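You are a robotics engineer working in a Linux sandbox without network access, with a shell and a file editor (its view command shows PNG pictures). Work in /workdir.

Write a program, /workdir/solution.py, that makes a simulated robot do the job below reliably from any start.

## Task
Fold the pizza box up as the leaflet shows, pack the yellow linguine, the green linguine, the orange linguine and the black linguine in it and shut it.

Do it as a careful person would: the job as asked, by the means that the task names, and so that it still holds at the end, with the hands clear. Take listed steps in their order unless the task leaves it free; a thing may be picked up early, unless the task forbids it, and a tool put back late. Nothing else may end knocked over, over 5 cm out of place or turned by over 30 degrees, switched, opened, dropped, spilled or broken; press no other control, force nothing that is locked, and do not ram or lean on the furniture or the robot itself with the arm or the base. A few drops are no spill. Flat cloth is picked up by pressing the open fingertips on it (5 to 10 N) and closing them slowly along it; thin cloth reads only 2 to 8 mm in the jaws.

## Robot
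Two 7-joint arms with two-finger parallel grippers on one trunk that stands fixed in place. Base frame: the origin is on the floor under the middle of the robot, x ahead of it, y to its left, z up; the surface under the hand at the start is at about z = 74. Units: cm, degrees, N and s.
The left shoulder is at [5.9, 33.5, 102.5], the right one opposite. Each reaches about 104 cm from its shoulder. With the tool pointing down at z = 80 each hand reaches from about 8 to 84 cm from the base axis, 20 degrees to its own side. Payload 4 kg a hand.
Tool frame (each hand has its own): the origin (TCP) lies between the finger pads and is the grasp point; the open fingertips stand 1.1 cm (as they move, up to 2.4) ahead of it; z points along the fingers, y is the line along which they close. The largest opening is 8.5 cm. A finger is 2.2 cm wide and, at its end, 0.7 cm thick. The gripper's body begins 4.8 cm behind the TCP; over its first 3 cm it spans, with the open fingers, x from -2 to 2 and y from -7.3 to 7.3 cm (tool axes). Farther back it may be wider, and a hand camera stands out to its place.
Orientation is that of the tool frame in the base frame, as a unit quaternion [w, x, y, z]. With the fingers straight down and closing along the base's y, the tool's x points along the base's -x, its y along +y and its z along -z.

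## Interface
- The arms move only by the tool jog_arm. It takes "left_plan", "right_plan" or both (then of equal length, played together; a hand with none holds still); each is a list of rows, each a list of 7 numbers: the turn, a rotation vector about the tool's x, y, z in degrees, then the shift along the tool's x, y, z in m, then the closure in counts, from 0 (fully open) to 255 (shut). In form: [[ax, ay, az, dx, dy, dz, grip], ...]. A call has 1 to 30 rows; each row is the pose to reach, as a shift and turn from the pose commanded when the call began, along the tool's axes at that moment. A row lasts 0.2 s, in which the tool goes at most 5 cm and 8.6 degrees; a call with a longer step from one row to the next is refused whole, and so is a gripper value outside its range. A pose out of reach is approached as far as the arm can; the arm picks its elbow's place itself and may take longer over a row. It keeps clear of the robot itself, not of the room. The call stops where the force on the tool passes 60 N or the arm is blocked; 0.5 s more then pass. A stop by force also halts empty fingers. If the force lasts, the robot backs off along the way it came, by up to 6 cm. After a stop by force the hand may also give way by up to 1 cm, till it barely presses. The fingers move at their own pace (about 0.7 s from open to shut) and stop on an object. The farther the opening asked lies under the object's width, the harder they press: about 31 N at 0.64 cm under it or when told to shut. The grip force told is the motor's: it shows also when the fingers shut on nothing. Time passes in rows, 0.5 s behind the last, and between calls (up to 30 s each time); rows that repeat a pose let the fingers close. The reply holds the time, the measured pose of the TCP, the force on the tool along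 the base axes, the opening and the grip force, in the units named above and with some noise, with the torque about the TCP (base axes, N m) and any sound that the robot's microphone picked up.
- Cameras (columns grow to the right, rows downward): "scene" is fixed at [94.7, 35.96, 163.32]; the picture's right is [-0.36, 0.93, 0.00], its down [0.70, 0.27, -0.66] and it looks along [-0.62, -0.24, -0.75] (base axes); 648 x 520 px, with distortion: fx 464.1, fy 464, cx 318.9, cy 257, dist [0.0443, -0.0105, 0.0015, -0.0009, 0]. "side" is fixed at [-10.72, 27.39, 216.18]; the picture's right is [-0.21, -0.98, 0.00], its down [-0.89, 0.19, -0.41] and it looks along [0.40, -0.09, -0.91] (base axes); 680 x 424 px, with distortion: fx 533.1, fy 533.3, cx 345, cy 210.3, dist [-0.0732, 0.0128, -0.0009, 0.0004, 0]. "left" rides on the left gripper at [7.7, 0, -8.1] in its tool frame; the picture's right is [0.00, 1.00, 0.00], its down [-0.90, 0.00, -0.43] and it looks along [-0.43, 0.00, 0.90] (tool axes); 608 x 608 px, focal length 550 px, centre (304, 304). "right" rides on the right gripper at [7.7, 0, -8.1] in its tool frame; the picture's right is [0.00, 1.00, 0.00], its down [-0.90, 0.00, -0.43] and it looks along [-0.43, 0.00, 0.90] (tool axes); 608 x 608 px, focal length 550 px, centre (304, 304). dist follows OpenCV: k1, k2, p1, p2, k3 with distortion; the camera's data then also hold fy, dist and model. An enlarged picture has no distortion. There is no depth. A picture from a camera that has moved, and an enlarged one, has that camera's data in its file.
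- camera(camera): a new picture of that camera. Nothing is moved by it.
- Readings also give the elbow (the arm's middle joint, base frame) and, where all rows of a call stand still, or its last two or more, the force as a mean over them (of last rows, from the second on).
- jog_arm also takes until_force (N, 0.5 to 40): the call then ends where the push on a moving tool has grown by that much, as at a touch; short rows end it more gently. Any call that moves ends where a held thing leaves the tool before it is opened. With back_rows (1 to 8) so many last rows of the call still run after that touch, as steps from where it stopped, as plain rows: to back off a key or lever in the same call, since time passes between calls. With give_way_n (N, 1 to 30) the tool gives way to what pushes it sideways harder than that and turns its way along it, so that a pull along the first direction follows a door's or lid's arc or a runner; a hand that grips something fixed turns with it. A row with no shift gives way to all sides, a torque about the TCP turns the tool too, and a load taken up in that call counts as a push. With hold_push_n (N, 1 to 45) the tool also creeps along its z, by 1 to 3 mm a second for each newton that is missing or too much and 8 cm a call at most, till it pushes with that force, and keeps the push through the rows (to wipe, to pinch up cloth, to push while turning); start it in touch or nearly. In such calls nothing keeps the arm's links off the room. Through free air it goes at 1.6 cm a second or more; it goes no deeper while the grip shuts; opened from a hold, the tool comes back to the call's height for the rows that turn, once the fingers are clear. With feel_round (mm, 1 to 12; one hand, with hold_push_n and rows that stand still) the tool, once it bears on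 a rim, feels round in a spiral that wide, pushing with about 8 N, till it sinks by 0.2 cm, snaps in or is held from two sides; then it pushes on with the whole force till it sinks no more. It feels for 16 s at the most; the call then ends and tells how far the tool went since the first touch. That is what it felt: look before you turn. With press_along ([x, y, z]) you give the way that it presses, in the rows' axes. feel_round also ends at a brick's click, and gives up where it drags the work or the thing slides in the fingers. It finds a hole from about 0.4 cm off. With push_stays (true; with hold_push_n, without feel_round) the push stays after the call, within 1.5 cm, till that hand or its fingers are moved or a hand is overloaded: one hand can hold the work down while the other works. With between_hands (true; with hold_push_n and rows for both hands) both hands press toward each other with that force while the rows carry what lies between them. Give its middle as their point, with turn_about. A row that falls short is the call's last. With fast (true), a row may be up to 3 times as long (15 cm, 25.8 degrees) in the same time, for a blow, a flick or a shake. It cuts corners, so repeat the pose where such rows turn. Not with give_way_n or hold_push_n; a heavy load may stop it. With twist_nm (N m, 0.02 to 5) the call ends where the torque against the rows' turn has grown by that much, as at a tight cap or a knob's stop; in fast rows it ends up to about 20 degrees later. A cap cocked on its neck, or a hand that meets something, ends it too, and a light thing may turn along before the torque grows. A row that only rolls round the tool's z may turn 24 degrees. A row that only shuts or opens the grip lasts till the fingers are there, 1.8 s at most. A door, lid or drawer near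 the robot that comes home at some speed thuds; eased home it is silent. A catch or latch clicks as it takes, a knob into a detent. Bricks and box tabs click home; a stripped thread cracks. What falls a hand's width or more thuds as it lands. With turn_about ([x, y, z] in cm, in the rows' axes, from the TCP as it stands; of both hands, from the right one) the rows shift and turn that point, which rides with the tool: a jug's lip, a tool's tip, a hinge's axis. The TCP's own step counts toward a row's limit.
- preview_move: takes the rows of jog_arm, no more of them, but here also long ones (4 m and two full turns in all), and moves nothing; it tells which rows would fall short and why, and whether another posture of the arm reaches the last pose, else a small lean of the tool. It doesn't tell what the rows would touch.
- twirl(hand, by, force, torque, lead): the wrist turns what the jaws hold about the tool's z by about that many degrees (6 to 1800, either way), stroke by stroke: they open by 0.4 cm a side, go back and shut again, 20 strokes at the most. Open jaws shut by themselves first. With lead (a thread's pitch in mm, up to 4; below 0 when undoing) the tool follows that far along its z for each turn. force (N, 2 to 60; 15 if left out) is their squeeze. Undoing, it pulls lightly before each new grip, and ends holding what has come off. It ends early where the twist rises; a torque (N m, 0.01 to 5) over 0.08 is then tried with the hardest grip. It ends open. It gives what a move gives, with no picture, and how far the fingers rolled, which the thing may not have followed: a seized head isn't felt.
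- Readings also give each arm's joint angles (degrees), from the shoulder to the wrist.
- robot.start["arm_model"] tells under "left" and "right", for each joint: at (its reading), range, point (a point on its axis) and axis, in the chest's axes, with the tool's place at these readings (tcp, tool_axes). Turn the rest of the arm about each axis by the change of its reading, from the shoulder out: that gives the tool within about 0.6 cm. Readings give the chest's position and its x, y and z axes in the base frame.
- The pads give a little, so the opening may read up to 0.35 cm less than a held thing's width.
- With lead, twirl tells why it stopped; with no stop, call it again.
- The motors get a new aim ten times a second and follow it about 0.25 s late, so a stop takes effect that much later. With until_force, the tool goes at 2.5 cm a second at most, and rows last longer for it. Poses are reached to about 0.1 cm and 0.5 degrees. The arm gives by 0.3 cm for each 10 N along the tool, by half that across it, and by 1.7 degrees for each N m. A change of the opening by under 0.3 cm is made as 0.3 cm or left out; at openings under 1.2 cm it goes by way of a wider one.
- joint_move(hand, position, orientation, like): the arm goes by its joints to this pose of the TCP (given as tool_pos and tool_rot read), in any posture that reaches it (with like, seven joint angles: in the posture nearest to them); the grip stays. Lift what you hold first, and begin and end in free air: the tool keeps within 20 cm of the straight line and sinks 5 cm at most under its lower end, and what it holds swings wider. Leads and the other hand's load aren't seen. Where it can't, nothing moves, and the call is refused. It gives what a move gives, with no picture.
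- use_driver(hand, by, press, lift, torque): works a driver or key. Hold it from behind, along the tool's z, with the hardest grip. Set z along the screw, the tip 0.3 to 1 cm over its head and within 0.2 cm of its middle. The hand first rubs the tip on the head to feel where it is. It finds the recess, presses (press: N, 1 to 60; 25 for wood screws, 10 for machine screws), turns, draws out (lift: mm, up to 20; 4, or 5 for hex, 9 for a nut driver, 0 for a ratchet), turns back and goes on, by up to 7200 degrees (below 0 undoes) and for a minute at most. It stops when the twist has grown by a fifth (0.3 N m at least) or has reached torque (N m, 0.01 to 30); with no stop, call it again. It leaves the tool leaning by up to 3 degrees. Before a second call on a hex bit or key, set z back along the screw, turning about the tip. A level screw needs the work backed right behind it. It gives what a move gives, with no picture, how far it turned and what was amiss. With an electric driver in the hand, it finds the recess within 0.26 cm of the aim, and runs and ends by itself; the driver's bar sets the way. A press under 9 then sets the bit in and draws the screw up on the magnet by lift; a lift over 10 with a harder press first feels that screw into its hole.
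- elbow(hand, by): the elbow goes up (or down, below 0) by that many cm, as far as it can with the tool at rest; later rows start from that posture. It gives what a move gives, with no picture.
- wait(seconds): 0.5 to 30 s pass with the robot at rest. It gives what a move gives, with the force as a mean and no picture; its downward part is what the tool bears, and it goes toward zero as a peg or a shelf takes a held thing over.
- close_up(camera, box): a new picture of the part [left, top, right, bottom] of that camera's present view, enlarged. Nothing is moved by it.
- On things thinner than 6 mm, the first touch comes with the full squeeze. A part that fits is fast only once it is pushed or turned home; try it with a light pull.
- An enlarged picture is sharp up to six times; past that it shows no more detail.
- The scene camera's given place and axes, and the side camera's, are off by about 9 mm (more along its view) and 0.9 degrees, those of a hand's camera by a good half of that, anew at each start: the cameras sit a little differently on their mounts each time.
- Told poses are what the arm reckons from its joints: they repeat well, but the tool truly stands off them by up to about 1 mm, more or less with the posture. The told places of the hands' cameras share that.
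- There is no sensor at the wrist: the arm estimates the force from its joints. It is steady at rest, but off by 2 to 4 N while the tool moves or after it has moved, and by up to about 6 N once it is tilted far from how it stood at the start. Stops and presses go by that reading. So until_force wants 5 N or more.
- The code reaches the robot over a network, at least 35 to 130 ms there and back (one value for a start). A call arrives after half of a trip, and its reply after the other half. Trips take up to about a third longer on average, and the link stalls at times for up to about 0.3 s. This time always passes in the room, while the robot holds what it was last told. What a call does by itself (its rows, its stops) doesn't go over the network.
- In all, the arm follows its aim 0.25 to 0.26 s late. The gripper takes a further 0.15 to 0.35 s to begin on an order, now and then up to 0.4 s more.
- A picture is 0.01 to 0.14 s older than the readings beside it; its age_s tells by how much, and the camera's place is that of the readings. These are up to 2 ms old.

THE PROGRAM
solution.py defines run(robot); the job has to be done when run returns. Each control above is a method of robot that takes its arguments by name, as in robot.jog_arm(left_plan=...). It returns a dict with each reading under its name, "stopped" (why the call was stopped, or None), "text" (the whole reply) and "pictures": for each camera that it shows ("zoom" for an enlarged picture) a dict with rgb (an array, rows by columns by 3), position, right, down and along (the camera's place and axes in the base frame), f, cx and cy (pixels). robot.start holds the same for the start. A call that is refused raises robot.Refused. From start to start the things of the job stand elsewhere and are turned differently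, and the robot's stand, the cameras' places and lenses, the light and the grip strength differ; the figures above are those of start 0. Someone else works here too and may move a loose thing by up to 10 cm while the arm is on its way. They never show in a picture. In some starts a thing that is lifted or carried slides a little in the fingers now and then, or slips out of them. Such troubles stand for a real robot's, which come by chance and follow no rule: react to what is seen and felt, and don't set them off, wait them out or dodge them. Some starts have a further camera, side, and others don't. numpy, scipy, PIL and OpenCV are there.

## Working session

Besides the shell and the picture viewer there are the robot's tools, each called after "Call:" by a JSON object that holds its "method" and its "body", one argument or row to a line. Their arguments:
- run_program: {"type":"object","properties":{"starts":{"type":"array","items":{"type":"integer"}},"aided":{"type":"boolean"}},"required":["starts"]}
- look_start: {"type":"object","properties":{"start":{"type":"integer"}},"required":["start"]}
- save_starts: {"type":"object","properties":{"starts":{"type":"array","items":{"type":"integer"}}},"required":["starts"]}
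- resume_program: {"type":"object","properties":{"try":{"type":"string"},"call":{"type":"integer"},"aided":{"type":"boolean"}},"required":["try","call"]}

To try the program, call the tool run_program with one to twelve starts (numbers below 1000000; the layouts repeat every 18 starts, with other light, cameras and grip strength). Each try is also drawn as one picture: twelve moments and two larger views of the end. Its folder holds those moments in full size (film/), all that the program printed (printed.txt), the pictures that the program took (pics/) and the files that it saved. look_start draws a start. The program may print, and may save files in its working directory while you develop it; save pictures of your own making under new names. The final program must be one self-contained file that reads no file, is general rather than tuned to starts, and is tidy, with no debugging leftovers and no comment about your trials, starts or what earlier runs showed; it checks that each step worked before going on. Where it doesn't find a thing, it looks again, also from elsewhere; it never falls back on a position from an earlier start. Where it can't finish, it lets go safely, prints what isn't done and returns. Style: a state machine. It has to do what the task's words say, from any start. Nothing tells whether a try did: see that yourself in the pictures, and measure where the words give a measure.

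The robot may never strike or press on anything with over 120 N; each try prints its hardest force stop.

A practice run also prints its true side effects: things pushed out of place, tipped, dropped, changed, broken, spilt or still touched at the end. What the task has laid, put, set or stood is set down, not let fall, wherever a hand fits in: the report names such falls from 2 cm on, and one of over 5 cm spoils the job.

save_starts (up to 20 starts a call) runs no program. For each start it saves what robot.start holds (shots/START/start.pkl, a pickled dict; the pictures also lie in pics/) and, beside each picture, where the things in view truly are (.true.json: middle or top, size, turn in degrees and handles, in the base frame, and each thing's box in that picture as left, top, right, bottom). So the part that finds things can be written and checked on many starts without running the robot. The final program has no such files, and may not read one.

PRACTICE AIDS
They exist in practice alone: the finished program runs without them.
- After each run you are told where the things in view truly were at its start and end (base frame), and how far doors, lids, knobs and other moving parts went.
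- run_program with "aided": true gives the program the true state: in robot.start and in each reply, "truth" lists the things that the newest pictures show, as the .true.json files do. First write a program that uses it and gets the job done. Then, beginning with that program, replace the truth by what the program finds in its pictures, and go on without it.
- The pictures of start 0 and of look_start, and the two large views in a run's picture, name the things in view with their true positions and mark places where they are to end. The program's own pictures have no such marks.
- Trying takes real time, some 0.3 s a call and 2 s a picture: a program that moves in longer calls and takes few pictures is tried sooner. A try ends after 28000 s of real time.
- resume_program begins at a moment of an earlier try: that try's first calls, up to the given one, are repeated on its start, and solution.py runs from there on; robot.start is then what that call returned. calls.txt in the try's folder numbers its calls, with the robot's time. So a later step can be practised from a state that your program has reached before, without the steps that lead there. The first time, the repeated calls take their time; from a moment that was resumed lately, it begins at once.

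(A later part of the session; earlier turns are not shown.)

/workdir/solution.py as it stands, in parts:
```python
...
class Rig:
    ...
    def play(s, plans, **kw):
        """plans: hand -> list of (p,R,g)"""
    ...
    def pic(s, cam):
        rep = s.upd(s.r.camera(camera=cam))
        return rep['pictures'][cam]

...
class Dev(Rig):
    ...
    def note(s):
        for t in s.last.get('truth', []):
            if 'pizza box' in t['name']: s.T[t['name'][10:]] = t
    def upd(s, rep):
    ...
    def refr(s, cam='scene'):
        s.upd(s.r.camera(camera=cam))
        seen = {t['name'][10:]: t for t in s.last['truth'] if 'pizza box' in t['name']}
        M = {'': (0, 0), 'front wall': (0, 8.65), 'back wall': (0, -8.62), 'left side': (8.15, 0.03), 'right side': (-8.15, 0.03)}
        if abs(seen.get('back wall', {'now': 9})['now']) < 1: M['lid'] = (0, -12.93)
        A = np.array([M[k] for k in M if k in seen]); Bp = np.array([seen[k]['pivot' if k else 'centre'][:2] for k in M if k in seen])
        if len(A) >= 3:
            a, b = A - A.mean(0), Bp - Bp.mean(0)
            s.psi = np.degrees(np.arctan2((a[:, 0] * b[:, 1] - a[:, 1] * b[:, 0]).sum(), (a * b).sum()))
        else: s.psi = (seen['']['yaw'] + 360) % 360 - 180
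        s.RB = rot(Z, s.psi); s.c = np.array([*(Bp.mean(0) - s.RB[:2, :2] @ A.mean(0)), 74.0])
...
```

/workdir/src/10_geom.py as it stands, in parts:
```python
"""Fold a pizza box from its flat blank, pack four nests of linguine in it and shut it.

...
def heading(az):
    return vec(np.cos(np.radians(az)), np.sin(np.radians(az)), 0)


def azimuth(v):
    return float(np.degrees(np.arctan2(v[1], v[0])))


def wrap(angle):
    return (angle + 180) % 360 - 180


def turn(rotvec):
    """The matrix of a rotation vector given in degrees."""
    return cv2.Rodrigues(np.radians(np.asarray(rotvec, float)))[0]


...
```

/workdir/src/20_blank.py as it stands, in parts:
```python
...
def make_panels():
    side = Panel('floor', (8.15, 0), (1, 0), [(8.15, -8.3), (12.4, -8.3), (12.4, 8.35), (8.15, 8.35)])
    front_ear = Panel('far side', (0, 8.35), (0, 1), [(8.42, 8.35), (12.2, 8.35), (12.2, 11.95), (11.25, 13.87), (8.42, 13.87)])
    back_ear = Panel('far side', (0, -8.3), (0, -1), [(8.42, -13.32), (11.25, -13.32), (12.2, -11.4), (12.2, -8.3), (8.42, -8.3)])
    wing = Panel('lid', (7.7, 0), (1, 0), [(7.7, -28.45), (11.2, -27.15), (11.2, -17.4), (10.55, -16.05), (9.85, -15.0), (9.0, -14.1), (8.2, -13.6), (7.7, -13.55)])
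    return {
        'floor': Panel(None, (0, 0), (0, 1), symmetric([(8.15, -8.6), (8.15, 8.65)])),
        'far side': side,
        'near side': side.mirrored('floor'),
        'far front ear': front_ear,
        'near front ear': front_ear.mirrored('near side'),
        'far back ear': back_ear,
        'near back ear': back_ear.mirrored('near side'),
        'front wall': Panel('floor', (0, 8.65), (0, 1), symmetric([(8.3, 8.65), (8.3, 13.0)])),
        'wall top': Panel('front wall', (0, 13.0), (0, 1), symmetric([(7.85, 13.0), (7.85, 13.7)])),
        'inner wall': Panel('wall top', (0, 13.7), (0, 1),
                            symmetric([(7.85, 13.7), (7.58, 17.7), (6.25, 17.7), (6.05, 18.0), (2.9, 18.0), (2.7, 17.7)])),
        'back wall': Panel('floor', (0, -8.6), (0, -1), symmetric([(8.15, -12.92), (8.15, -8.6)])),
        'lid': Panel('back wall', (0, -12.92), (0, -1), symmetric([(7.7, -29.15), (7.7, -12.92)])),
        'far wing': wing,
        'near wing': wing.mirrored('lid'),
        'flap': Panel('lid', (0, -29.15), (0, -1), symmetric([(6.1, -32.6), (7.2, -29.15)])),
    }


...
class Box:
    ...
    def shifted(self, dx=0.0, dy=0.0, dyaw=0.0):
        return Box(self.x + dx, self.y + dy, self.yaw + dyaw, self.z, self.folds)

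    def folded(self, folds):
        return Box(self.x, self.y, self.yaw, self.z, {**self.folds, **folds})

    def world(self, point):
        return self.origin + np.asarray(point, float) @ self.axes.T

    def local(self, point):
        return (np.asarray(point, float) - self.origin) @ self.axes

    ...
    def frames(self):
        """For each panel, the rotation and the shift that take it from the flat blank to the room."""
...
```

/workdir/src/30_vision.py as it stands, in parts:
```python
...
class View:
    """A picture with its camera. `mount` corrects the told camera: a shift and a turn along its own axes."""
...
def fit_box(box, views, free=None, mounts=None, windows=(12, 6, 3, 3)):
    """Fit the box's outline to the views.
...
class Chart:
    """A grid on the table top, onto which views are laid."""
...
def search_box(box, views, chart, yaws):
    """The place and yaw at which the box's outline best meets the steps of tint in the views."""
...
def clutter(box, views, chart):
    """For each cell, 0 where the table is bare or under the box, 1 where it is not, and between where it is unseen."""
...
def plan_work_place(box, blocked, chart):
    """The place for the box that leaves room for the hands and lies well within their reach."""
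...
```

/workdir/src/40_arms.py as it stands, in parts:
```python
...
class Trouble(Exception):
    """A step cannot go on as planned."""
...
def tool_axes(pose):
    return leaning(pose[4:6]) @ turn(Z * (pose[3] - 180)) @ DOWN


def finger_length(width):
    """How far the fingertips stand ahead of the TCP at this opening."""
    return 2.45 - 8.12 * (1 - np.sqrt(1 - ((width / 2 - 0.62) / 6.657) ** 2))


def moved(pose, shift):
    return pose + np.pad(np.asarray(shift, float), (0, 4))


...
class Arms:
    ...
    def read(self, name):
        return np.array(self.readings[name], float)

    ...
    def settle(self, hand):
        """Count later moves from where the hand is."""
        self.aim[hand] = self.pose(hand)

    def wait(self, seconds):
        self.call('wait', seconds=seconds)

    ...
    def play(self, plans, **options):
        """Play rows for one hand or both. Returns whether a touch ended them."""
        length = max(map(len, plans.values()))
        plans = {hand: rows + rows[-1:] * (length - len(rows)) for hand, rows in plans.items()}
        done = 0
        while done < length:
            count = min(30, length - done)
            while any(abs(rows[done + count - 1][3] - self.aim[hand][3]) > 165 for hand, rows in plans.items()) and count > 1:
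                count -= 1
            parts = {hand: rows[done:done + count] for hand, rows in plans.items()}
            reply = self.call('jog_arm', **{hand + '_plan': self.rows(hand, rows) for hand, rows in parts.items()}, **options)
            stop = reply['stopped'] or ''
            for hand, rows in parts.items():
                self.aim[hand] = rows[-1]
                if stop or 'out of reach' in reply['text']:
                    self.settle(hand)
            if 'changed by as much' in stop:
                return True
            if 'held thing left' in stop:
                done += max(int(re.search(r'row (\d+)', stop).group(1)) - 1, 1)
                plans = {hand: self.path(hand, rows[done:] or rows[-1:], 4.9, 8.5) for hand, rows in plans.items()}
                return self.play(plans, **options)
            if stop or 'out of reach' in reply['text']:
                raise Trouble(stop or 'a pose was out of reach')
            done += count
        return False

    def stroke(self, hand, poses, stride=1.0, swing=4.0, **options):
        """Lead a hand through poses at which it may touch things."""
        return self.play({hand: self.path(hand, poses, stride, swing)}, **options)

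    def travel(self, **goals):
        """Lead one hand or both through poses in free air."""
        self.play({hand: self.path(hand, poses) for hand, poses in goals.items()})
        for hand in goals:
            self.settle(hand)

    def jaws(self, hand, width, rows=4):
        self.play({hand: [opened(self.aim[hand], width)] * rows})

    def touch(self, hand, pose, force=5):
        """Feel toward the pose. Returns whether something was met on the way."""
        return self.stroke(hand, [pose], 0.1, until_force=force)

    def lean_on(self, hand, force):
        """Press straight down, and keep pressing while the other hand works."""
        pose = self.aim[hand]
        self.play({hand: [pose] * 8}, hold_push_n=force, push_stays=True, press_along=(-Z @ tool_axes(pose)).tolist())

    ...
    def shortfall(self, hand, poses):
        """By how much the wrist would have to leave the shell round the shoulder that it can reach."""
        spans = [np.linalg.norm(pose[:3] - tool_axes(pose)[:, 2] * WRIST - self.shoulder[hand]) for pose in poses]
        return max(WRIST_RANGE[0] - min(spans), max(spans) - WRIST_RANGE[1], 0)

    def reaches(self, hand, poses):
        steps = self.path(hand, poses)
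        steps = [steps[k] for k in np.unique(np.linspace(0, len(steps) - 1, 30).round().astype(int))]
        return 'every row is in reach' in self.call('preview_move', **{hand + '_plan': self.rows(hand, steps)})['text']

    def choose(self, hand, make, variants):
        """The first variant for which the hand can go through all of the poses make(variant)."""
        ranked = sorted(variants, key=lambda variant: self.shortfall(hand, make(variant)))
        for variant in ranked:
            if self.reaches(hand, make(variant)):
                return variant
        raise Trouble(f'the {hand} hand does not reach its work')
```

```bash
cd /workdir; cat > src/50_job.py <<'EOF'


# ---------------------------------------------------------------------------------------------- the job

TABLE = 74.0
COLOURS = ('yellow', 'green', 'orange', 'black')
SLOTS = ((3.3, -3.3), (-3.3, -3.3), (3.3, 3.3), (-3.3, 3.3))
SPRING_BACK = 0.585
WIDE, NARROW = 6.5, 4.35
LATCHED = {'front wall': 89, 'wall top': 81, 'inner wall': 99, 'far side': 89, 'near side': 89, 'far front ear': 90, 'near front ear': 90}

# Where a hand looks from: the hand, its camera's place in the box frame, heading and angle off the vertical.
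STATIONS = {
    'sides': ('right', (0, -19.5, 28), -90, 20),
    'front': ('left', (0, 13, 30), -90, 0),
    'lid': ('right', (0, -33, 30), -90, 12),
    'tray': ('left', (0, 6, 34), -90, -6),
}
CALIBRATION = {
    'left': (((-5, 8, 32), -170, 10), ((0, 8, 26), -90, 12), ((6, 10, 22), 0, 20), ((0, 12, 32), -45, 0)),
    'right': (((0, -14, 30), 90, 18), ((7, -20, 24), 0, 20), ((-2, -22, 32), -45, 10), ((0, -26, 26), -100, 22)),
}

# How a hand holds the box down: the hand, the spot, the camera's heading, the lean, the opening and the force.
HOLDS = {
    'floor': ('left', (0, 1.5), -90, (0, 45), OPEN, 42),
    'floor, near': ('left', (-1.5, 1.5), -90, (0, 45), NARROW, 35),
    'floor, far': ('left', (1.5, 1.5), -90, (0, 45), NARROW, 35),
    'floor, from behind': ('right', (0, -4), 0, (0, -35), 0, 40),
    'lid': ('left', (0, -18.5), -90, (0, 45), OPEN, 42),
    'lid, narrow': ('left', (0, -18.5), -90, (0, 45), NARROW, 42),
    'tray': ('left', (0, 1), -90, (0, 45), 0, 20),
}

# How a flat panel is raised: the station, the spot on its crease, its depth, the camera's heading,
# how far the pad pushes past its edge and how high it then goes.
EDGES = {
    'near side': ('sides', (-8.15, -3.7), 4.25, -90, 2.0, 3.0),
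    'far side': ('sides', (8.15, -3.7), 4.25, -90, 2.0, 3.0),
    'inner wall': ('front', (0, 13.6), 4.1, 0, 1.7, 3.3),
    'near wing': ('lid', (-7.7, -23.5), 3.5, -90, 2.0, 2.6),
    'far wing': ('lid', (7.7, -23.5), 3.5, -90, 2.0, 2.6),
    'flap': ('lid', (0, -29.15), 3.45, 0, 2.0, 2.6),
}
EARS = {'near back ear': (-1, -1, -45), 'far back ear': (1, -1, 45), 'near front ear': (-1, 1, -135), 'far front ear': (1, 1, -45)}


def leans(*directions, sizes=(8, 16, 24, 32)):
    """No added lean, and then ever more of it toward each of the directions."""
    return [vec(0, 0)] + [size * heading(az)[:2] for size in sizes for az in directions]


def rising(angle):
    """The direction, in the box frame, of a panel behind the floor that has been raised by this angle."""
    return vec(0, -np.cos(np.radians(angle)), np.sin(np.radians(angle)))


class Job:
    def __init__(self, robot):
        self.arms = Arms(robot)
        self.mounts = {hand: np.zeros(6) for hand in HANDS}
        self.box = Box(45, -16, 0, TABLE)
        self.holds = {}
        self.work_place = None
        self.calibrated = False
        self.packed = []

    # -------------------------------------------------------------------------- poses in the box frame

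    def stance(self, az, lean, width):
        return vec(0, 0, 0, az + self.box.yaw, *(self.box.axes[:2, :2] @ lean), width)

    def pad(self, point, az, lean, width, toward):
        """The pose that has the inner lower edge of the finger on the side `toward` at the point."""
        pose = self.stance(az, lean, width)
        axes = tool_axes(pose)
        side = np.sign(axes[:, 1] @ self.box.axes @ toward)
        return moved(pose, self.box.world(point) + Z * 0.8 * abs(axes[2, 0]) - axes @ (0, side * width / 2, finger_length(width)))

    def tips(self, point, az, lean=(0, 0), width=0.0):
        """The pose that has the fingers' ends over the point, and their lowest corner at its height."""
        pose = self.stance(az, lean, width)
        axes = tool_axes(pose)
        drop = 1.1 * abs(axes[2, 0]) + (0.75 + width / 2) * abs(axes[2, 1])
        return moved(pose, self.box.world(point) + Z * drop - axes[:, 2] * finger_length(width))

    @staticmethod
    def eye(place, az, pitch, width=0.0):
        """The pose that has the hand's camera at a place in the room."""
        pose = vec(0, 0, 0, az, *((pitch - CAMERA_PITCH) * heading(az)[:2]), width)
        return moved(pose, place - tool_axes(pose) @ CAMERA_PLACE)

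    # -------------------------------------------------------------------------- looking

    def view(self, hand):
        picture = self.arms.call('camera', camera=hand)['pictures'][hand]
        return View(picture, hand, self.mounts[hand], self.arms.width(hand))

    def go_to_look(self, hand, place, az, pitch):
        def poses(variant):
            return [self.eye(self.box.world(place), az + self.box.yaw + variant[0], pitch + variant[1])]
        self.arms.travel(**{hand: poses(self.arms.choose(hand, poses, ((0, 0), (0, -10), (25, 0), (25, -10), (-25, 0), (0, 10))))})

    def look(self, station, *panels):
        """Find the box anew, and how far these panels are folded."""
        hand, *where = STATIONS[station]
        self.go_to_look(hand, *where)
        self.read_box(self.view(hand), panels)

    def read_box(self, view, panels):
        self.box, _ = fit_box(self.box, [view], dict.fromkeys(panels, 10))

    # -------------------------------------------------------------------------- holding the box down

    def hold(self, name):
        hand, spot, az, lean, width, force = HOLDS[name]
        if self.holds.get(hand) == name:
            return
        self.let_go(hand, 4)

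        def poses(swing):
            return [self.tips((*spot, z), az + swing, turn(Z * swing)[:2, :2] @ lean, width) for z in (9, 1.2, -0.8)]
        over, near, down = poses(self.arms.choose(hand, poses, (0, 12, 24, -12)))
        start = self.arms.aim[hand]
        if np.linalg.norm(start[:2] - near[:2]) > 5:
            self.arms.travel(**{hand: [moved(start, Z * max(over[2] - start[2], 0)), over, near]})
        else:
            self.arms.travel(**{hand: [moved(near, Z * 2.5), near]})
        if not self.arms.touch(hand, down):
            raise Trouble('nothing was felt where the box should be')
        self.arms.lean_on(hand, force)
        self.holds[hand] = name

    def let_go(self, hand, height=9):
        if self.holds.pop(hand, None):
            self.arms.lift(hand, height)

    def stand_back(self, hand):
        """Take a hand out of the other's way."""
        self.let_go(hand)
        spot, az = ((0, 22, 20), -90) if hand == 'left' else ((0, -38, 22), -45)
        self.arms.travel(**{hand: [self.tips(spot, az)]})

    # -------------------------------------------------------------------------- finding and placing the blank

    def survey(self):
        views = []
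        for left, right in (((44, 16), (46, -26)), ((40, -2), (40, -44))):
            goals = {hand: self.eye(vec(*spot, self.box.z + 50), az, 0, OPEN) for hand, spot, az in (('left', left, -20), ('right', right, 0))}
            self.arms.travel(**{hand: [moved(self.arms.aim[hand], Z * max(goal[2] - 6 - self.arms.aim[hand][2], 0)), goal]
                                for hand, goal in goals.items()})
            views += [self.view(hand) for hand in HANDS]
        return views

    def find(self):
        views = self.survey()
        chart = Chart((10, 90), (-80, 50), self.box.z)
        box = search_box(self.box, views, chart, np.arange(-180, 180, 3))
        self.box, support = fit_box(box, views, mounts=None if self.calibrated else self.mounts, windows=(24, 16, 10, 6, 3))
        self.work_place = plan_work_place(self.box, clutter(self.box, views, chart), chart)
        return 'place'

    def place(self):
        """Slide the blank, under a fingertip of each hand, to where both hands can work on it."""
        arms, start, goal = self.arms, self.box, self.work_place
        spots = {'left': (0, 5), 'right': (0, -22)}

        def poses(hand, lean):
            boxes = [start.shifted(*(t * vec(goal.x - start.x, goal.y - start.y, wrap(goal.yaw - start.yaw)))) for t in np.linspace(0, 1, 7)]
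            stance = vec(0, 0, 0, 0, *lean, 0)
            axes = tool_axes(stance)
            drop = 1.1 * abs(axes[2, 0]) + 0.75 * abs(axes[2, 1])
            track = [moved(stance + vec(0, 0, 0, -20 if hand == 'left' else 0, 0, 0, 0), box.world((*spots[hand], CARD + drop)) - axes[:, 2] * finger_length(0)) for box in boxes]
            return [moved(track[0], Z * 12), moved(track[0], Z * 1.2), *track]
        away = {'left': (135, 180), 'right': (0, -90, 180)}
        tracks = {hand: poses(hand, min(leans(*away[hand]), key=lambda lean: arms.shortfall(hand, poses(hand, lean)))) for hand in HANDS}
        arms.travel(**{hand: track[:2] for hand, track in tracks.items()})
        heights = {}
        for hand, track in tracks.items():
            if not arms.touch(hand, moved(track[2], Z * -1.2)):
                raise Trouble('nothing was felt where the blank should be')
            heights[hand] = arms.aim[hand][2] - track[2][2]
        print('heights', heights)
        arms.play({hand: arms.path(hand, [moved(pose, Z * (heights[hand] - 0.25)) for pose in track[2:]], 0.8) for hand, track in tracks.items()})
        print('forces', arms.force('left'), arms.force('right'))
        arms.play({hand: arms.path(hand, [moved(track[-1], Z * 2)], 0.6) for hand, track in tracks.items()})
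        arms.travel(**{hand: [moved(track[-1], Z * 14)] for hand, track in tracks.items()})
        self.box = goal
        return 'calibrate'

    def calibrate(self):
        """Learn how each hand's camera sits, from its views of the flat blank."""
        for hand, other in (HANDS, HANDS[::-1]):
            self.stand_back(other)
            views = []
            for place, az, pitch in CALIBRATION[hand]:
                self.go_to_look(hand, place, az, pitch)
                views.append(self.view(hand))
            self.box, support = fit_box(self.box, views, mounts={hand: self.mounts[hand]} and self.mounts, windows=(48, 32, 20, 12, 8, 5, 3, 3))
        self.calibrated = True
        return 'sides'

    # -------------------------------------------------------------------------- strokes

    def edge_pose(self, name, reach, height, width, lean):
        _, spot, _, az, _, _ = EDGES[name]
        out = PANELS[name].out
        return self.pad(vec(*spot, height) + out * reach, az, 6 * out[:2] + lean, width, out)

    def edge_leans(self, name):
        out = PANELS[name].out
        along = azimuth(out) + 90
        return [lean - upright * out[:2] for lean in leans(along, along + 180) for upright in (0, 5)]

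    def crack(self, name):
        """Break a flat panel's crease: push a finger pad against its cut edge, and lift the edge by friction."""
        station, _, depth, _, push, top = EDGES[name]
        hand = STATIONS[station][0]

        def poses(lean, table=0.0):
            arc = [(np.sqrt(depth ** 2 - z ** 2) - push, table + z) for z in np.linspace(0, top, 13)]
            return [self.edge_pose(name, *point, WIDE, lean) for point in
                    [(depth + 0.9, 7), (depth + 0.9, 0.6), (depth + 0.9, -0.6), (depth + 0.6, table), *arc, (depth + 1, top), (depth + 1, 7)]]
        lean = self.arms.choose(hand, poses, self.edge_leans(name))
        over, near, down, *_ = poses(lean)
        self.arms.travel(**{hand: [over, near]})
        self.arms.touch(hand, down)
        table = np.clip(self.arms.aim[hand][2] - down[2] - 0.6, -0.3, 0.3) - 0.08
        *_, back, up = path = poses(lean, table)[3:]
        self.arms.stroke(hand, path[:-2], 0.4)
        self.note('cracked', hand)
        self.arms.stroke(hand, [back, up], 1.5)
        self.arms.settle(hand)
        self.look(station, name)

    def bend(self, name, angle):
        """Fold a cracked panel over to this angle and keep it there a while, so that its crease takes a set."""
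        station, _, depth, _, _, _ = EDGES[name]
        hand, radius = STATIONS[station][0], depth - 0.95

        def point(fold):
            cos, sin = np.cos(np.radians(fold)), np.sin(np.radians(fold))
            if fold < 90:
                return depth * cos + 0.15 * sin - 0.3, max(0.25, 0.15 + depth * sin - 0.95)
            return radius * cos + 0.15 * sin - 0.3, 0.15 + radius * sin

        def poses(lean):
            points = [(depth + 0.6, 7), (depth + 0.6, 0.25), *map(point, np.linspace(12, angle, 22)),
                      *map(point, np.linspace(angle, 70, 8)), (depth * 0.34 + 0.8, 7)]
            return [self.edge_pose(name, *p, NARROW, lean) for p in points]
        path = poses(self.arms.choose(hand, poses, self.edge_leans(name)))
        self.arms.travel(**{hand: path[:2]})
        self.arms.stroke(hand, path[2:24])
        self.arms.wait(5)
        self.note('bent', hand)
        self.arms.stroke(hand, path[24:], 1.5)
        self.arms.settle(hand)
        self.look(station, name)

    def fold_ear(self, name):
        """Sweep an ear of a raised side inward with the shut fingers."""
        sx, sy, az = EARS[name]
        station = 'front' if sy > 0 else 'sides'
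        hand, wall = STATIONS[station][0], np.radians(80)
        up, inward, along = vec(sx * np.cos(wall), 0, np.sin(wall)), vec(-sx * np.sin(wall), 0, np.cos(wall)), vec(0, sy, 0)
        crease, axes = vec(sx * 8.15, sy * 8.33, 0.15) + up * 2.7, turn(Z * az)

        def point(fold, gap=0.0, height=2.0):
            cos, sin = np.cos(np.radians(fold)), np.sin(np.radians(fold))
            normal = along * sin - inward * cos
            half = 1.1 * abs(axes[:, 0] @ normal) + abs(axes[:, 1] @ normal)
            return *(crease + 3 * (along * cos + inward * sin) + normal * (0.15 + half + gap))[:2], height

        def poses(lean):
            points = [point(0, 1, 8), point(0, 1), *map(point, np.linspace(0, 142, 20)),
                      *map(point, np.linspace(142, 75, 7)), point(75, 0.5), point(75, 0.5, 8)]
            return [self.tips(p, az, lean) for p in points]
        path = poses(self.arms.choose(hand, poses, leans(0, 90, -90, 135)))
        self.arms.travel(**{hand: path[:2]})
        self.arms.stroke(hand, path[2:22], 1.2)
        self.arms.wait(5)
        self.note('ear', hand)
        self.arms.stroke(hand, path[22:], 2)
        self.arms.settle(hand)
        self.look(station, name)

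    def note(self, *what):
        pass

    # -------------------------------------------------------------------------- the leaflet's steps

    def sides(self):
        self.hold('floor')
        self.look('sides')
        for name in ('near side', 'far side'):
            self.crack(name)
        for name, hold in (('far side', 'floor, near'), ('near side', 'floor, far')):
            self.hold(hold)
            self.look('sides')
            self.bend(name, 140)
        return 'ears'

    def ears(self):
        for name in ('near back ear', 'far back ear'):
            self.fold_ear(name)
        self.stand_back('left')
        self.hold('floor, from behind')
        self.look('front')
        for name in ('near front ear', 'far front ear'):
            self.fold_ear(name)
        return 'inner_wall'

    def front_pad(self, y, z, lean, width, aside=0):
        return self.pad((0, y, z), 0, vec(aside, lean), width, Y)

    def inner_wall(self):
        arms = self.arms
        self.crack('inner wall')
        arms.travel(left=[self.front_pad(19, z, 20, 0) for z in (7, 0.6)])
        over = [(17.5, 0.6, 20), (16.3, 1.6, 20), (15, 2.4, 20), (13.5, 2.8, 20), (12.3, 2.7, 15), (11.5, 2.3, 10), (11, 1.7, 5), (10.8, 1.2, 0), (10.8, 0.8, 0)]
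        arms.stroke('left', [self.front_pad(*p, 0) for p in over], 0.7)
        arms.wait(5)
        self.note('inner', 'left')
        arms.stroke('left', [self.front_pad(*p, 0) for p in ((11, 1.7, 5), (12, 3, 15), (14, 4, 20), (16, 7, 20))])
        arms.settle('left')
        self.look('front', 'inner wall')
        return 'front_wall'

    def front_wall(self):
        arms = self.arms
        arms.travel(left=[self.front_pad(15.2, z, 10, WIDE) for z in (9, 0.8)])
        lift = [(15.2, 0.15, 10), (12.9, 0.15, 10), (12.8, 1, 10), (12.5, 2, 10), (11.9, 3, 12), (11.4, 3, 18), (10, 3.5, 25), (8.85, 3.7, 30)]
        arms.stroke('left', [self.front_pad(*p, WIDE) for p in lift], 0.5)
        self.note('raised', 'left')
        arms.stroke('left', [self.front_pad(8.85, 3.9, 30, 3.9)] * 4)
        for y, z, lean in ((5.4, 4.3, 25), (5.6, 3.6, 20), (6, 2.9, 15), (6.5, 2.4, 10), (7.1, 2, 5), (7.7, 1.8, 0), (8.3, 1.8, 0)):
            width = (8.85 - y) / np.cos(np.radians(lean))
            arms.stroke('left', [self.front_pad(8.85, z - width * np.sin(np.radians(lean)), lean, width)] * 3, 0.5)
        self.note('rolled', 'left')
        arms.jaws('left', 1.3)
        arms.settle('left')

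        def press(variant):
            return [self.tips((-5, 7.8, z), 180, (-variant[1], variant[2])) for z in (12, 5.8, 3.2)]
        variants = ((0, 30, 0), (8, 22, 0), (15, 14, 0), (15, 14, 10), (15, 14, 20))
        aside = min(variants, key=lambda v: arms.shortfall('right', press(v)) + arms.shortfall('left', [self.front_pad(8.85, 2, 0, 1.3, v[0])]))
        arms.stroke('left', [self.front_pad(8.85, 1.7, 0, 1.3, aside[0])] * 2, 0.5)
        arms.jaws('left', 1.0, 6)
        self.note('pinched', 'left')
        self.let_go('right', 11)
        over, near, down = press(aside)
        arms.travel(right=[self.tips((-7, -6, 14), 120, (-10, -15)), self.tips((-6, 3, 13), 180, (-aside[1], -10)), over, near])
        arms.stroke('right', [down], 0.2)
        self.note('pressed', 'left', 'right')
        arms.clicks = 0
        for width in (1.3, 1.7, 0.9, 1.3, 2.0, 0.9, 1.4):
            arms.jaws('left', width, 6)
            self.note(f'jaw {width}', 'left', 'right')
            if arms.clicks:
                break
        arms.stroke('right', [near], 0.6)
        arms.settle('right')
        arms.travel(right=[over, self.tips((-6, 3, 13), 180, (-aside[1], -10)), self.tips((-7, -10, 16), 120, (-10, -15)), self.tips((0, -32, 18), -45)])
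        arms.jaws('left', 4)
        arms.lift('left', 10)
        self.box = self.box.folded(LATCHED)
        self.look('front', 'front wall')
        return 'lid_edges'

    def lid_edges(self):
        self.hold('lid')
        self.look('lid')
        for name in ('near wing', 'far wing'):
            self.crack(name)
        self.hold('lid, narrow')
        self.look('lid')
        self.crack('flap')
        for name, angle in (('flap', 136), ('far wing', 146), ('near wing', 146)):
            self.bend(name, angle)
        return 'back_wall'

    def behind_lid(self, angle, lean, gap=0.0):
        """The pose that has the shut fingers against the lid's outside, when the lid is raised by this angle."""
        pose = self.stance(90, (0, -lean), 0)
        axes, normal = tool_axes(pose), rising(angle - 90)
        half = 1.1 * abs(axes[:, 0] @ self.box.axes @ normal)
        point = vec(0, -8.6, 0.15) + 4.3 * rising(min(angle, 90)) + 13 * rising(angle) + normal * (0.15 + half + gap)
        return moved(pose, self.box.world(point) - axes[:, 2] * finger_length(0))

    def on_flap(self, angle, width):
        """The pose that has the jaws round the flap, when the lid is raised by this angle."""
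        flap = angle + min(self.box.folds['flap'], 152 - angle)
        point = vec(0, -8.6, 0.15) + (20.55 + 0.25 * min(angle / 15, 1)) * rising(angle) + 1.5 * rising(flap)
        pose = self.stance(0, (0, flap - 90), width)
        return moved(pose, self.box.world(point) - tool_axes(pose)[:, 2] * finger_length(0))

    def back_wall(self):
        arms = self.arms
        self.let_go('left', 11)
        self.hold('tray')
        self.look('lid')
        grasp = self.on_flap(0, 3.5)
        arms.travel(right=[moved(grasp, Z * 8), grasp])
        arms.jaws('right', 0)
        self.note('flap pinched', 'right')
        arms.stroke('right', [self.on_flap(angle, 0) for angle in range(10, 61, 10)], 1.5)
        arms.wait(4)
        self.note('lid up', 'right')
        arms.stroke('right', [self.on_flap(angle, 0) for angle in (50, 40, 28)], 1.5)
        arms.jaws('right', 3.5, 3)
        arms.stroke('right', [moved(arms.aim['right'], -6 * tool_axes(arms.aim['right'])[:, 2])], 2)
        arms.settle('right')
        arms.travel(right=[self.tips((0, -33, 20), 45, (0, -10)), self.tips((0, -35, 14), 90, (0, -40)), self.tips((0, -33, 4), 90, (0, -68))])
        self.note('behind', 'right')
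        arms.stroke('right', [self.behind_lid(14, 68, 0.3)], 2)
        arms.stroke('right', [self.behind_lid(*p) for p in ((25, 66), (40, 62), (50, 60), (60, 58), (70, 55), (80, 52), (90, 50), (98, 48))], 1.5)
        arms.wait(5)
        self.note('wall up', 'right')
        arms.stroke('right', [self.behind_lid(*p) for p in ((90, 50), (75, 55), (60, 58), (45, 60), (28, 62))], 2.5, 6)
        arms.settle('right')
        self.box = self.box.folded({'back wall': 40})
        self.let_go('left', 12)
        self.look('tray', 'back wall')
        return 'pack'

    def pack(self):
        arms = self.arms
        for colour, slot in zip(COLOURS, SLOTS):
            nest, others = self.find_nest(colour)

            def grip(place, az, lean, height, width):
                pose = vec(0, 0, 0, az, *(-lean * heading(az)[:2]), width)
                axes = tool_axes(pose)
                middle = place + Z * (height + 0.5 + 1.1 * abs(axes[2, 0]) + 0.9 * abs(axes[2, 2]))
                return moved(pose, middle - axes[:, 2] * (finger_length(5.3) - 0.9))

            def room(az):
                fingers = [nest + side * 4.4 * heading(az + 90) for side in (1, -1)]
                return min([np.linalg.norm((finger - other)[:2]) for finger in fingers for other in others] + [6.0])
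            pick = max(np.arange(-105, 16, 5), key=lambda az: room(az) - 0.003 * abs(az + 45))
            goal, place = self.box.world((*slot, CARD)), self.box.yaw - 45

            def poses(lean):
                above = self.box.z + 6.0
                return [grip(nest, pick, lean, 8, 7.6), grip(nest, pick, lean, 3, 7.6), grip(nest, pick, lean, 0, 7.6),
                        grip(nest, pick, lean, above - nest[2], 4.8), grip(goal, place, lean, above - goal[2], 4.8), grip(goal, place, lean, 0.1, 4.8),
                        grip(goal, place, lean, 9, 6.3)]
            over, near, down, up, across, low, away = poses(arms.choose('left', poses, (0, 10, 20, 30, 38)))
            arms.travel(left=[over, near])
            arms.stroke('left', [down], 1)
            arms.jaws('left', 4.8)
            self.note('gripped', 'left')
            arms.stroke('left', [up, across], 2.5, 8)
            self.note('carried', 'left')
            arms.stroke('left', [low], 1)
            self.note('low', 'left')
            arms.jaws('left', 6.3, 3)
            arms.travel(left=[away])
            self.look('tray')
        return 'shut'

    def shut(self):
        arms = self.arms
        arms.travel(left=[self.tips((0, 7.7, z), -90, (0, 45)) for z in (12, 5.6)])
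        arms.touch('left', self.tips((0, 7.7, 3.5), -90, (0, 45)))
        arms.lean_on('left', 12)
        arms.stroke('right', [self.behind_lid(*p) for p in ((40, 60), (50, 60), (60, 58), (70, 55), (80, 52), (90, 50), (100, 48), (110, 45), (120, 42), (130, 40), (142, 38))], 1.2)
        self.note('142', 'right')
        arms.settle('left')
        arms.stroke('left', [moved(arms.aim['left'], Z * 0.8)], 0.5)
        arms.settle('left')
        arms.travel(left=[self.tips((0, 11.5, 5.3), -90, (0, 60))])
        arms.stroke('right', [self.behind_lid(angle, 35) for angle in (150, 158, 166)], 0.4)
        self.note('166', 'right')
        arms.stroke('left', [self.tips((0, y, 5), -90, (0, 60)) for y in (9.2, 7.8)], 0.3)
        self.note('tucked', 'left')
        arms.stroke('right', [self.behind_lid(171, 35)], 0.3)
        self.note('171', 'right')
        arms.travel(left=[self.tips((0, 11, 5.3), -90, (0, 60)), self.tips((0, 15, 10), -90, (0, 50))])
        arms.stroke('right', [self.behind_lid(angle, 35) for angle in (177, 183)], 0.3)
        arms.wait(6)
        self.note('183', 'right')
        arms.stroke('right', [self.behind_lid(172, 35)], 0.3)
        arms.settle('right')
        self.stand_back('right')
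        self.box = self.box.folded({'back wall': 89, 'lid': 93, 'near wing': 88, 'far wing': 88, 'flap': 87})
        self.look('tray', 'lid')
        arms.wait(30)
        self.look('tray', 'lid')
        return 'done'

    def run(self):
        state = 'find'
        while state != 'done':
            state = getattr(self, state)()


def run(robot):
    Job(robot).run()
EOF
cat > dev/tail.py <<'EOF'


# ======================================================================== dev only
import pickle, traceback, builtins
_LOG = open('log.txt', 'w')
def print(*a):
    _LOG.write(' '.join(str(v) for v in a) + '\n'); _LOG.flush()
TRUTH_NAME = {n: n.replace('far', 'left').replace('near', 'right').replace('wing', 'lid wing').replace('flap', 'lid flap') for n in NAMES}
short = lambda n: ''.join(w[0] for w in n.split()).upper().replace('FLAP', 'F')
class DevJob(Job):
    def __init__(s, robot):
        s.true_folds = dict.fromkeys(NAMES, 0.0); s.things = {}; s.seen = {}; s.data = []; s.count = 0; s.nests = []; s.tb = None
        super().__init__(robot)
        call = s.arms.call
        def wrapped(control, **a):
            r = call(control, **a); s.count += 1
            if r.get('stopped') and 'changed by as much' not in r['stopped']: print('  STOP', r['stopped'][:230])
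            for ln in r['text'].split('\n'):
                if control == 'preview_move':
                    if 'every row' not in ln: print('  PREV', ln[:230])
                elif 'reach' in ln or ln.startswith('heard'): print('  TXT', ln[:230])
            if 'truth' in r: s.take(r['truth'])
            return r
        s.arms.call = wrapped
        if 'truth' in robot.start: s.take(robot.start['truth'])
    def take(s, truth):
        s.seen = {t['name'][10:] or 'floor': t for t in truth if t['name'].startswith('pizza box')}
        for n in NAMES[1:]:
            if TRUTH_NAME[n] in s.seen: s.true_folds[n] = s.seen[TRUTH_NAME[n]]['now']
        s.nests = [t['centre'] for t in truth if t['name'] == 'linguine'] or s.nests
        A, B = [], []
        flat = Box(0, 0, 0, 0, s.true_folds); R, t = flat.frames()
        if 'floor' in s.seen: A.append((0, 0)); B.append(s.seen['floor']['centre'][:2])
        for n, p in (('front wall', (0, 8.65)), ('back wall', (0, -8.62)), ('far side', (8.15, 0.03)), ('near side', (-8.15, 0.03)), ('lid', (0, -12.93)), ('flap', (0, -29.17))):
            if TRUTH_NAME[n] in s.seen and (n not in ('lid', 'flap') or abs(s.true_folds['back wall']) + abs(s.true_folds['lid']) < 1): A.append(p); B.append(s.seen[TRUTH_NAME[n]]['pivot'][:2])
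        if len(A) >= 2 and np.ptp(np.array(A), axis=0).max() > 8:
            A, B = np.array(A, float), np.array(B, float); a, b = A - A.mean(0), B - B.mean(0)
            yaw = np.degrees(np.arctan2((a[:, 0] * b[:, 1] - a[:, 1] * b[:, 0]).sum(), (a * b).sum()))
            s.tb = Box(*(B.mean(0) - turn(Z * yaw)[:2, :2] @ A.mean(0)), yaw, 74, s.true_folds)
    def folds_text(s, folds):
        return ' '.join(f"{short(n)}={v:.0f}" for n, v in folds.items() if abs(v) > 1.5 and abs(v - s.shown.get(n, 0)) > 1.5)
    shown = {}
    def note(s, tag, *hands):
        o = f"{tag} #{s.count} t={s.arms.readings['time']:.0f} " + s.folds_text(s.true_folds); s.shown = dict(s.true_folds)
        for h in hands:
            p = s.arms.pose(h); tip = s.box.local(p[:3] + tool_axes(p)[:, 2] * finger_length(s.arms.width(h)))
            o += f" |{h[0]} {np.round(tip, 1).tolist()} F{np.round(s.arms.force(h) @ s.box.axes).astype(int).tolist()} w{s.arms.width(h)} f{s.arms.readings[h + '_finger_force']:.0f}".replace(', ', ',')
        print(o)
    def view(s, hand):
        v = super().view(hand); pic = s.arms.readings['pictures'][hand]
        if AIDED and SCENE_TRUTH: s.arms.call('camera', camera='scene')
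        s.data.append(dict(pic=dict(pic, rgb=cv2.imencode('.png', pic['rgb'])[1]), hand=hand, w=s.arms.width(hand), tag=s.state, mount=s.mounts[hand].copy(),
                           prior=(s.box.x, s.box.y, s.box.yaw, s.box.z, dict(s.box.folds)), true=s.tb and (s.tb.x, s.tb.y, s.tb.yaw, 74, dict(s.true_folds)), nests=list(s.nests)))
        return v
    def run(s):
        try:
            s.state = FIRST
            if FIRST != 'find': s.resume()
            while s.state != 'done' and s.state != LAST:
                print('==', s.state, f'#{s.count}', np.round([s.box.x, s.box.y, s.box.yaw], 1), 'J', np.round(s.arms.read('left_joint angles')), np.round(s.arms.read('right_joint angles')))
                s.state = getattr(s, s.state)()
        except Exception:
            print(traceback.format_exc()[-900:])
        finally:
            s.shown = {}; s.note('end')
            pickle.dump(s.data, open('looks.pkl', 'wb'))
def run(robot):
    global AIDED
    AIDED = 'truth' in robot.start
    np.set_printoptions(suppress=True, linewidth=200)
    TheJob(robot).run()
EOF
cat > dev/m_truth.py <<'EOF'
FIRST, LAST, SCENE_TRUTH = 'find', 'done', True
class TheJob(DevJob):
    def read_box(s, view, panels):
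        tb = Box(s.tb.x, s.tb.y, s.tb.yaw, 74, s.true_folds); s.data[-1]['panels'] = panels
        b, sup = fit_box(tb, [view]); d = tb.local(b.origin)
        s.box = tb
        s.note(f'look err {d[0]:.2f},{d[1]:.2f},{b.yaw - tb.yaw:.1f} {np.sum(list(sup.values()), 0)}')
    def find_nest(s, colour):
        board = [n for n in s.all_nests() if np.abs(s.box.local(n)[:2]).max() > 9]
        mid = np.mean(board, 0)
        s.arms.travel(left=[s.eye(vec(mid[0] + 2, mid[1] - 2, 74 + 32), -45, 5, OPEN)]); s.view('left')
        return vec(*board[0]) - Z * 1.5, [vec(*n) for n in board[1:]]
    known = None
    def all_nests(s):
        if s.known is None:
            s.known = [n for d in s.data[:4] for n in d['nests']]
            s.known = list({tuple(n) for n in s.known})
        else: s.known = s.known[1:]
        return s.known
EOF
cat > dev/build.sh <<'EOF'
#!/bin/bash
cd /workdir; cat src/*.py > solution.py
if [ -n "$1" ]; then cat dev/tail.py dev/m_$1.py >> solution.py; fi
python3 -m py_compile solution.py && wc -l solution.py
EOF
chmod +x dev/build.sh; python3 - <<'EOF'
s=open('/workdir/src/50_job.py').read()
s=s.replace("""            self.box, support = fit_box(self.box, views, mounts={hand: self.mounts[hand]} and self.mounts, windows=(48, 32, 20, 12, 8, 5, 3, 3))
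""","""            mounts = {hand: self.mounts[hand]}
            self.box, support = fit_box(self.box, views, mounts=mounts, windows=(48, 32, 20, 12, 8, 5, 3, 3))
            self.mounts.update(mounts)
            print('cal', np.round(mounts[hand], 2), np.sum(list(support.values()), 0), np.round([self.box.x, self.box.y, self.box.yaw], 2))
""")
open('/workdir/src/50_job.py','w').write(s)
EOF
dev/build.sh truth
```

```text
1181 solution.py
```

Call:
{"method": "run_program", "body": {
  "starts": [33,23],
  "aided": true
}}

```text
start 33: the program ran to its end; ended at 319 s after 199 calls; force stops 0; side effects: pizza box front is still touched; pizza box inner is still touched; picture: runs/044_start33/film.png
truly, at the start (base frame, cm): pizza box middle [44.6, -15.7, 74.1], turned -179.0 degrees; linguine middle [49.5, 26.0, 76.5], turned -114.0 degrees; pizza box inside top [44.6, -15.9, 74.3], turned -179.0 degrees; linguine middle [46.0, 18.2, 76.5], turned -44.0 degrees; linguine middle [57.9, 22.2, 76.5], turned 26.0 degrees; linguine middle [54.3, 14.4, 76.5], turned 96.0 degrees; pizza box front wall middle [44.3, -4.9, 74.1], turned to -0.0 degrees (shut 90.0, open 0.0); pizza box wall top middle [44.2, -2.4, 74.1], turned to -0.0 degrees (shut 90.0, open 0.0); pizza box inner wall middle [44.2, 0.0, 74.1], turned to 0.0 degrees (shut 90.0, open 0.0); pizza box left front ear middle [54.6, -4.5, 74.1], turned to -0.0 degrees (shut 90.0, open 0.0); pizza box right front ear middle [34.0, -5.0, 74.1], turned to -0.0 degrees (shut 90.0, open 0.0); thumb nut middle [68.5, 35.0, 77.3], turned 90.0 degrees; pizza box left side middle [54.9, -15.5, 74.1], turned to 0.0 degrees (shut 90.0, open 0.0); pizza box right side middle [34.2, -16.0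, 74.1], turned to 0.0 degrees (shut 90.0, open 0.0); press piston middle [60.5, 42.5, 75.4], turned 90.0 degrees; thumb nut middle [68.5, 41.0, 77.3], turned 90.0 degrees
truly, at the end (base frame, cm): pizza box middle [44.8, -14.7, 74.1], turned -179.0 degrees; linguine middle [49.5, 26.0, 76.5], turned -114.0 degrees; pizza box inside top [44.8, -14.9, 74.3], turned -179.0 degrees; linguine middle [46.0, 18.2, 76.5], turned -44.0 degrees; linguine middle [57.9, 22.2, 76.5], turned 26.0 degrees; linguine middle [54.3, 14.4, 76.5], turned 96.0 degrees; pizza box inner wall middle [44.6, -6.8, 76.7], turned to 120.2 degrees (shut 90.0, open 0.0); pizza box front wall middle [44.6, -6.1, 76.3], turned to 90.6 degrees (shut 90.0, open 0.0); pizza box wall top middle [44.6, -6.4, 78.6], turned to 57.2 degrees (shut 90.0, open 0.0); pizza box right front ear middle [39.1, -6.5, 76.4], turned to 90.0 degrees (shut 90.0, open 0.0); pizza box left front ear middle [50.2, -6.3, 76.4], turned to 90.0 degrees (shut 90.0, open 0.0); pizza box right side middle [36.5, -14.9, 76.3], turned to 87.6 degrees (shut 90.0, open 0.0); pizza box left side middle [53.0, -14.6, 76.3], turned to 87.6 degrees (shut 90.0, open 0.0); pizza box right back ear middle [39.1, -23.5, 76.4], turned to 83.0 degrees (shut 90.0, open 0.0); pizza box left back ear middle [50.7, -23.3, 76.4], turned to 82.2 degrees (shut 90.0, open 0.0); pizza box back wall middle [45.0, -25.6, 74.2], turned to 0.2 degrees (shut 90.0, open 0.0)
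truly, parts that move: pizza box front wall turns from 90 (shut) to 0 (open) degrees: -0 at the start, -0.2 to 91.2 on the way, 90.6 at the end; pizza box wall top turns from 90 (shut) to 0 (open) degrees: -0 at the start, -0.4 to 57.2 on the way, 57.2 at the end; pizza box inner wall turns from 90 (shut) to 0 (open) degrees: 0 at the start, 0 to 154.8 on the way, 120.2 at the end; pizza box left front ear turns from 90 (shut) to 0 (open) degrees: -0 at the start, -0.3 to 142 on the way, 90 at the end; pizza box right front ear turns from 90 (shut) to 0 (open) degrees: -0 at the start, -4.7 to 143.5 on the way, 90 at the end; pizza box left side turns from 90 (shut) to 0 (open) degrees: 0 at the start, 0 to 134.3 on the way, 87.6 at the end; pizza box right side turns from 90 (shut) to 0 (open) degrees: 0 at the start, 0 to 136.7 on the way, 87.6 at the end; pizza box back wall turns from 90 (shut) to 0 (open) degrees: -0 at the start, -0 to 0.5 on the way, 0.2 at the end

start 23: the program ran to its end; ended at 74 s after 62 calls; force stops 1, the hardest at 90 N; side effects: pizza box is still touched; picture: runs/044_start23/film.png
truly, at the start (base frame, cm): pizza box middle [62.4, -21.8, 74.1], turned 157.0 degrees; linguine middle [59.4, 15.5, 76.5], turned -167.0 degrees; pizza box inside top [62.4, -22.0, 74.3], turned 157.0 degrees; linguine middle [51.0, 13.5, 76.5], turned -97.0 degrees; linguine middle [61.5, 6.5, 76.5], turned -27.0 degrees; linguine middle [53.1, 4.6, 76.5], turned 43.0 degrees; pizza box back wall middle [58.2, -31.8, 74.1], turned to -0.0 degrees (shut 90.0, open 0.0); pizza box right back ear middle [48.8, -27.8, 74.1], turned to 0.0 degrees (shut 90.0, open 0.0); pizza box lid middle [54.2, -41.3, 74.1], turned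 to 0.0 degrees (shut 90.0, open 0.0); pizza box right side middle [52.9, -17.8, 74.1], turned to 0.0 degrees (shut 90.0, open 0.0); pizza box right lid wing middle [45.5, -38.0, 74.1], turned to 0.0 degrees (shut 90.0, open 0.0); pizza box left back ear middle [67.7, -35.8, 74.1], turned to 0.0 degrees (shut 90.0, open 0.0); pasta nest board middle [56.2, 10.0, 74.5], turned 13.0 degrees; pizza box left side middle [71.9, -25.8, 74.1], turned to 0.0 degrees (shut 90.0, open 0.0); pizza box left lid wing middle [62.7, -45.2, 74.1], turned to 0.0 degrees (shut 90.0, open 0.0); pizza box front wall middle [66.6, -11.9, 74.1], turned to -0.0 degrees (shut 90.0, open 0.0)
truly, at the end (base frame, cm): pizza box middle [59.5, -23.3, 74.1], turned 161.0 degrees; linguine middle [59.4, 15.5, 76.5], turned -167.0 degrees; pizza box inside top [59.4, -23.5, 74.3], turned 161.0 degrees; linguine middle [51.0, 13.5, 76.5], turned -97.0 degrees; linguine middle [61.5, 6.5, 76.5], turned -27.0 degrees; linguine middle [53.1, 4.6, 76.5], turned 43.0 degrees; pizza box right side middle [49.8, -19.9, 74.2], turned to 0.8 degrees (shut 90.0, open 0.0); pizza box front wall middle [63.1, -13.1, 74.2], turned to 0.1 degrees (shut 90.0, open 0.0); pizza box right back ear middle [46.2, -30.1, 74.2], turned to 0.5 degrees (shut 90.0, open 0.0); pizza box left side middle [69.2, -26.7, 74.2], turned to 0.2 degrees (shut 90.0, open 0.0); pizza box back wall middle [55.9, -33.5, 74.1], turned to 0.0 degrees (shut 90.0, open 0.0); pizza box wall top middle [63.9, -10.7, 74.2], turned to -0.0 degrees (shut 90.0, open 0.0); pizza box right front ear middle [53.4, -9.5, 74.2], turned to 0.1 degrees (shut 90.0, open 0.0); pizza box inner wall middle [64.7, -8.4, 74.2], turned to -0.0 degrees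 (shut 90.0, open 0.0); pizza box left front ear middle [72.9, -16.3, 74.2], turned to 0.1 degrees (shut 90.0, open 0.0); pizza box left back ear middle [65.7, -36.9, 74.2], turned to 0.5 degrees (shut 90.0, open 0.0)
truly, parts that move: pizza box back wall turns from 90 (shut) to 0 (open) degrees: -0 at the start, -0 to 0.1 on the way, 0 at the end; pizza box right back ear turns from 90 (shut) to 0 (open) degrees: 0 at the start, 0 to 0.5 on the way, 0.5 at the end; pizza box lid turns from 90 (shut) to 0 (open) degrees: 0 at the start, 0 to 0 on the way, 0 at the end; pizza box right side turns from 90 (shut) to 0 (open) degrees: 0 at the start, 0 to 0.8 on the way, 0.8 at the end; pizza box right lid wing turns from 90 (shut) to 0 (open) degrees: 0 at the start, 0 to 0.1 on the way, 0.1 at the end; pizza box left back ear turns from 90 (shut) to 0 (open) degrees: 0 at the start, 0 to 0.5 on the way, 0.5 at the end; pizza box left side turns from 90 (shut) to 0 (open) degrees: 0 at the start, 0 to 0.2 on the way, 0.2 at the end; pizza box left lid wing turns from 90 (shut) to 0 (open) degrees: 0 at the start, 0 to 0.1 on the way, 0.1 at the end
```

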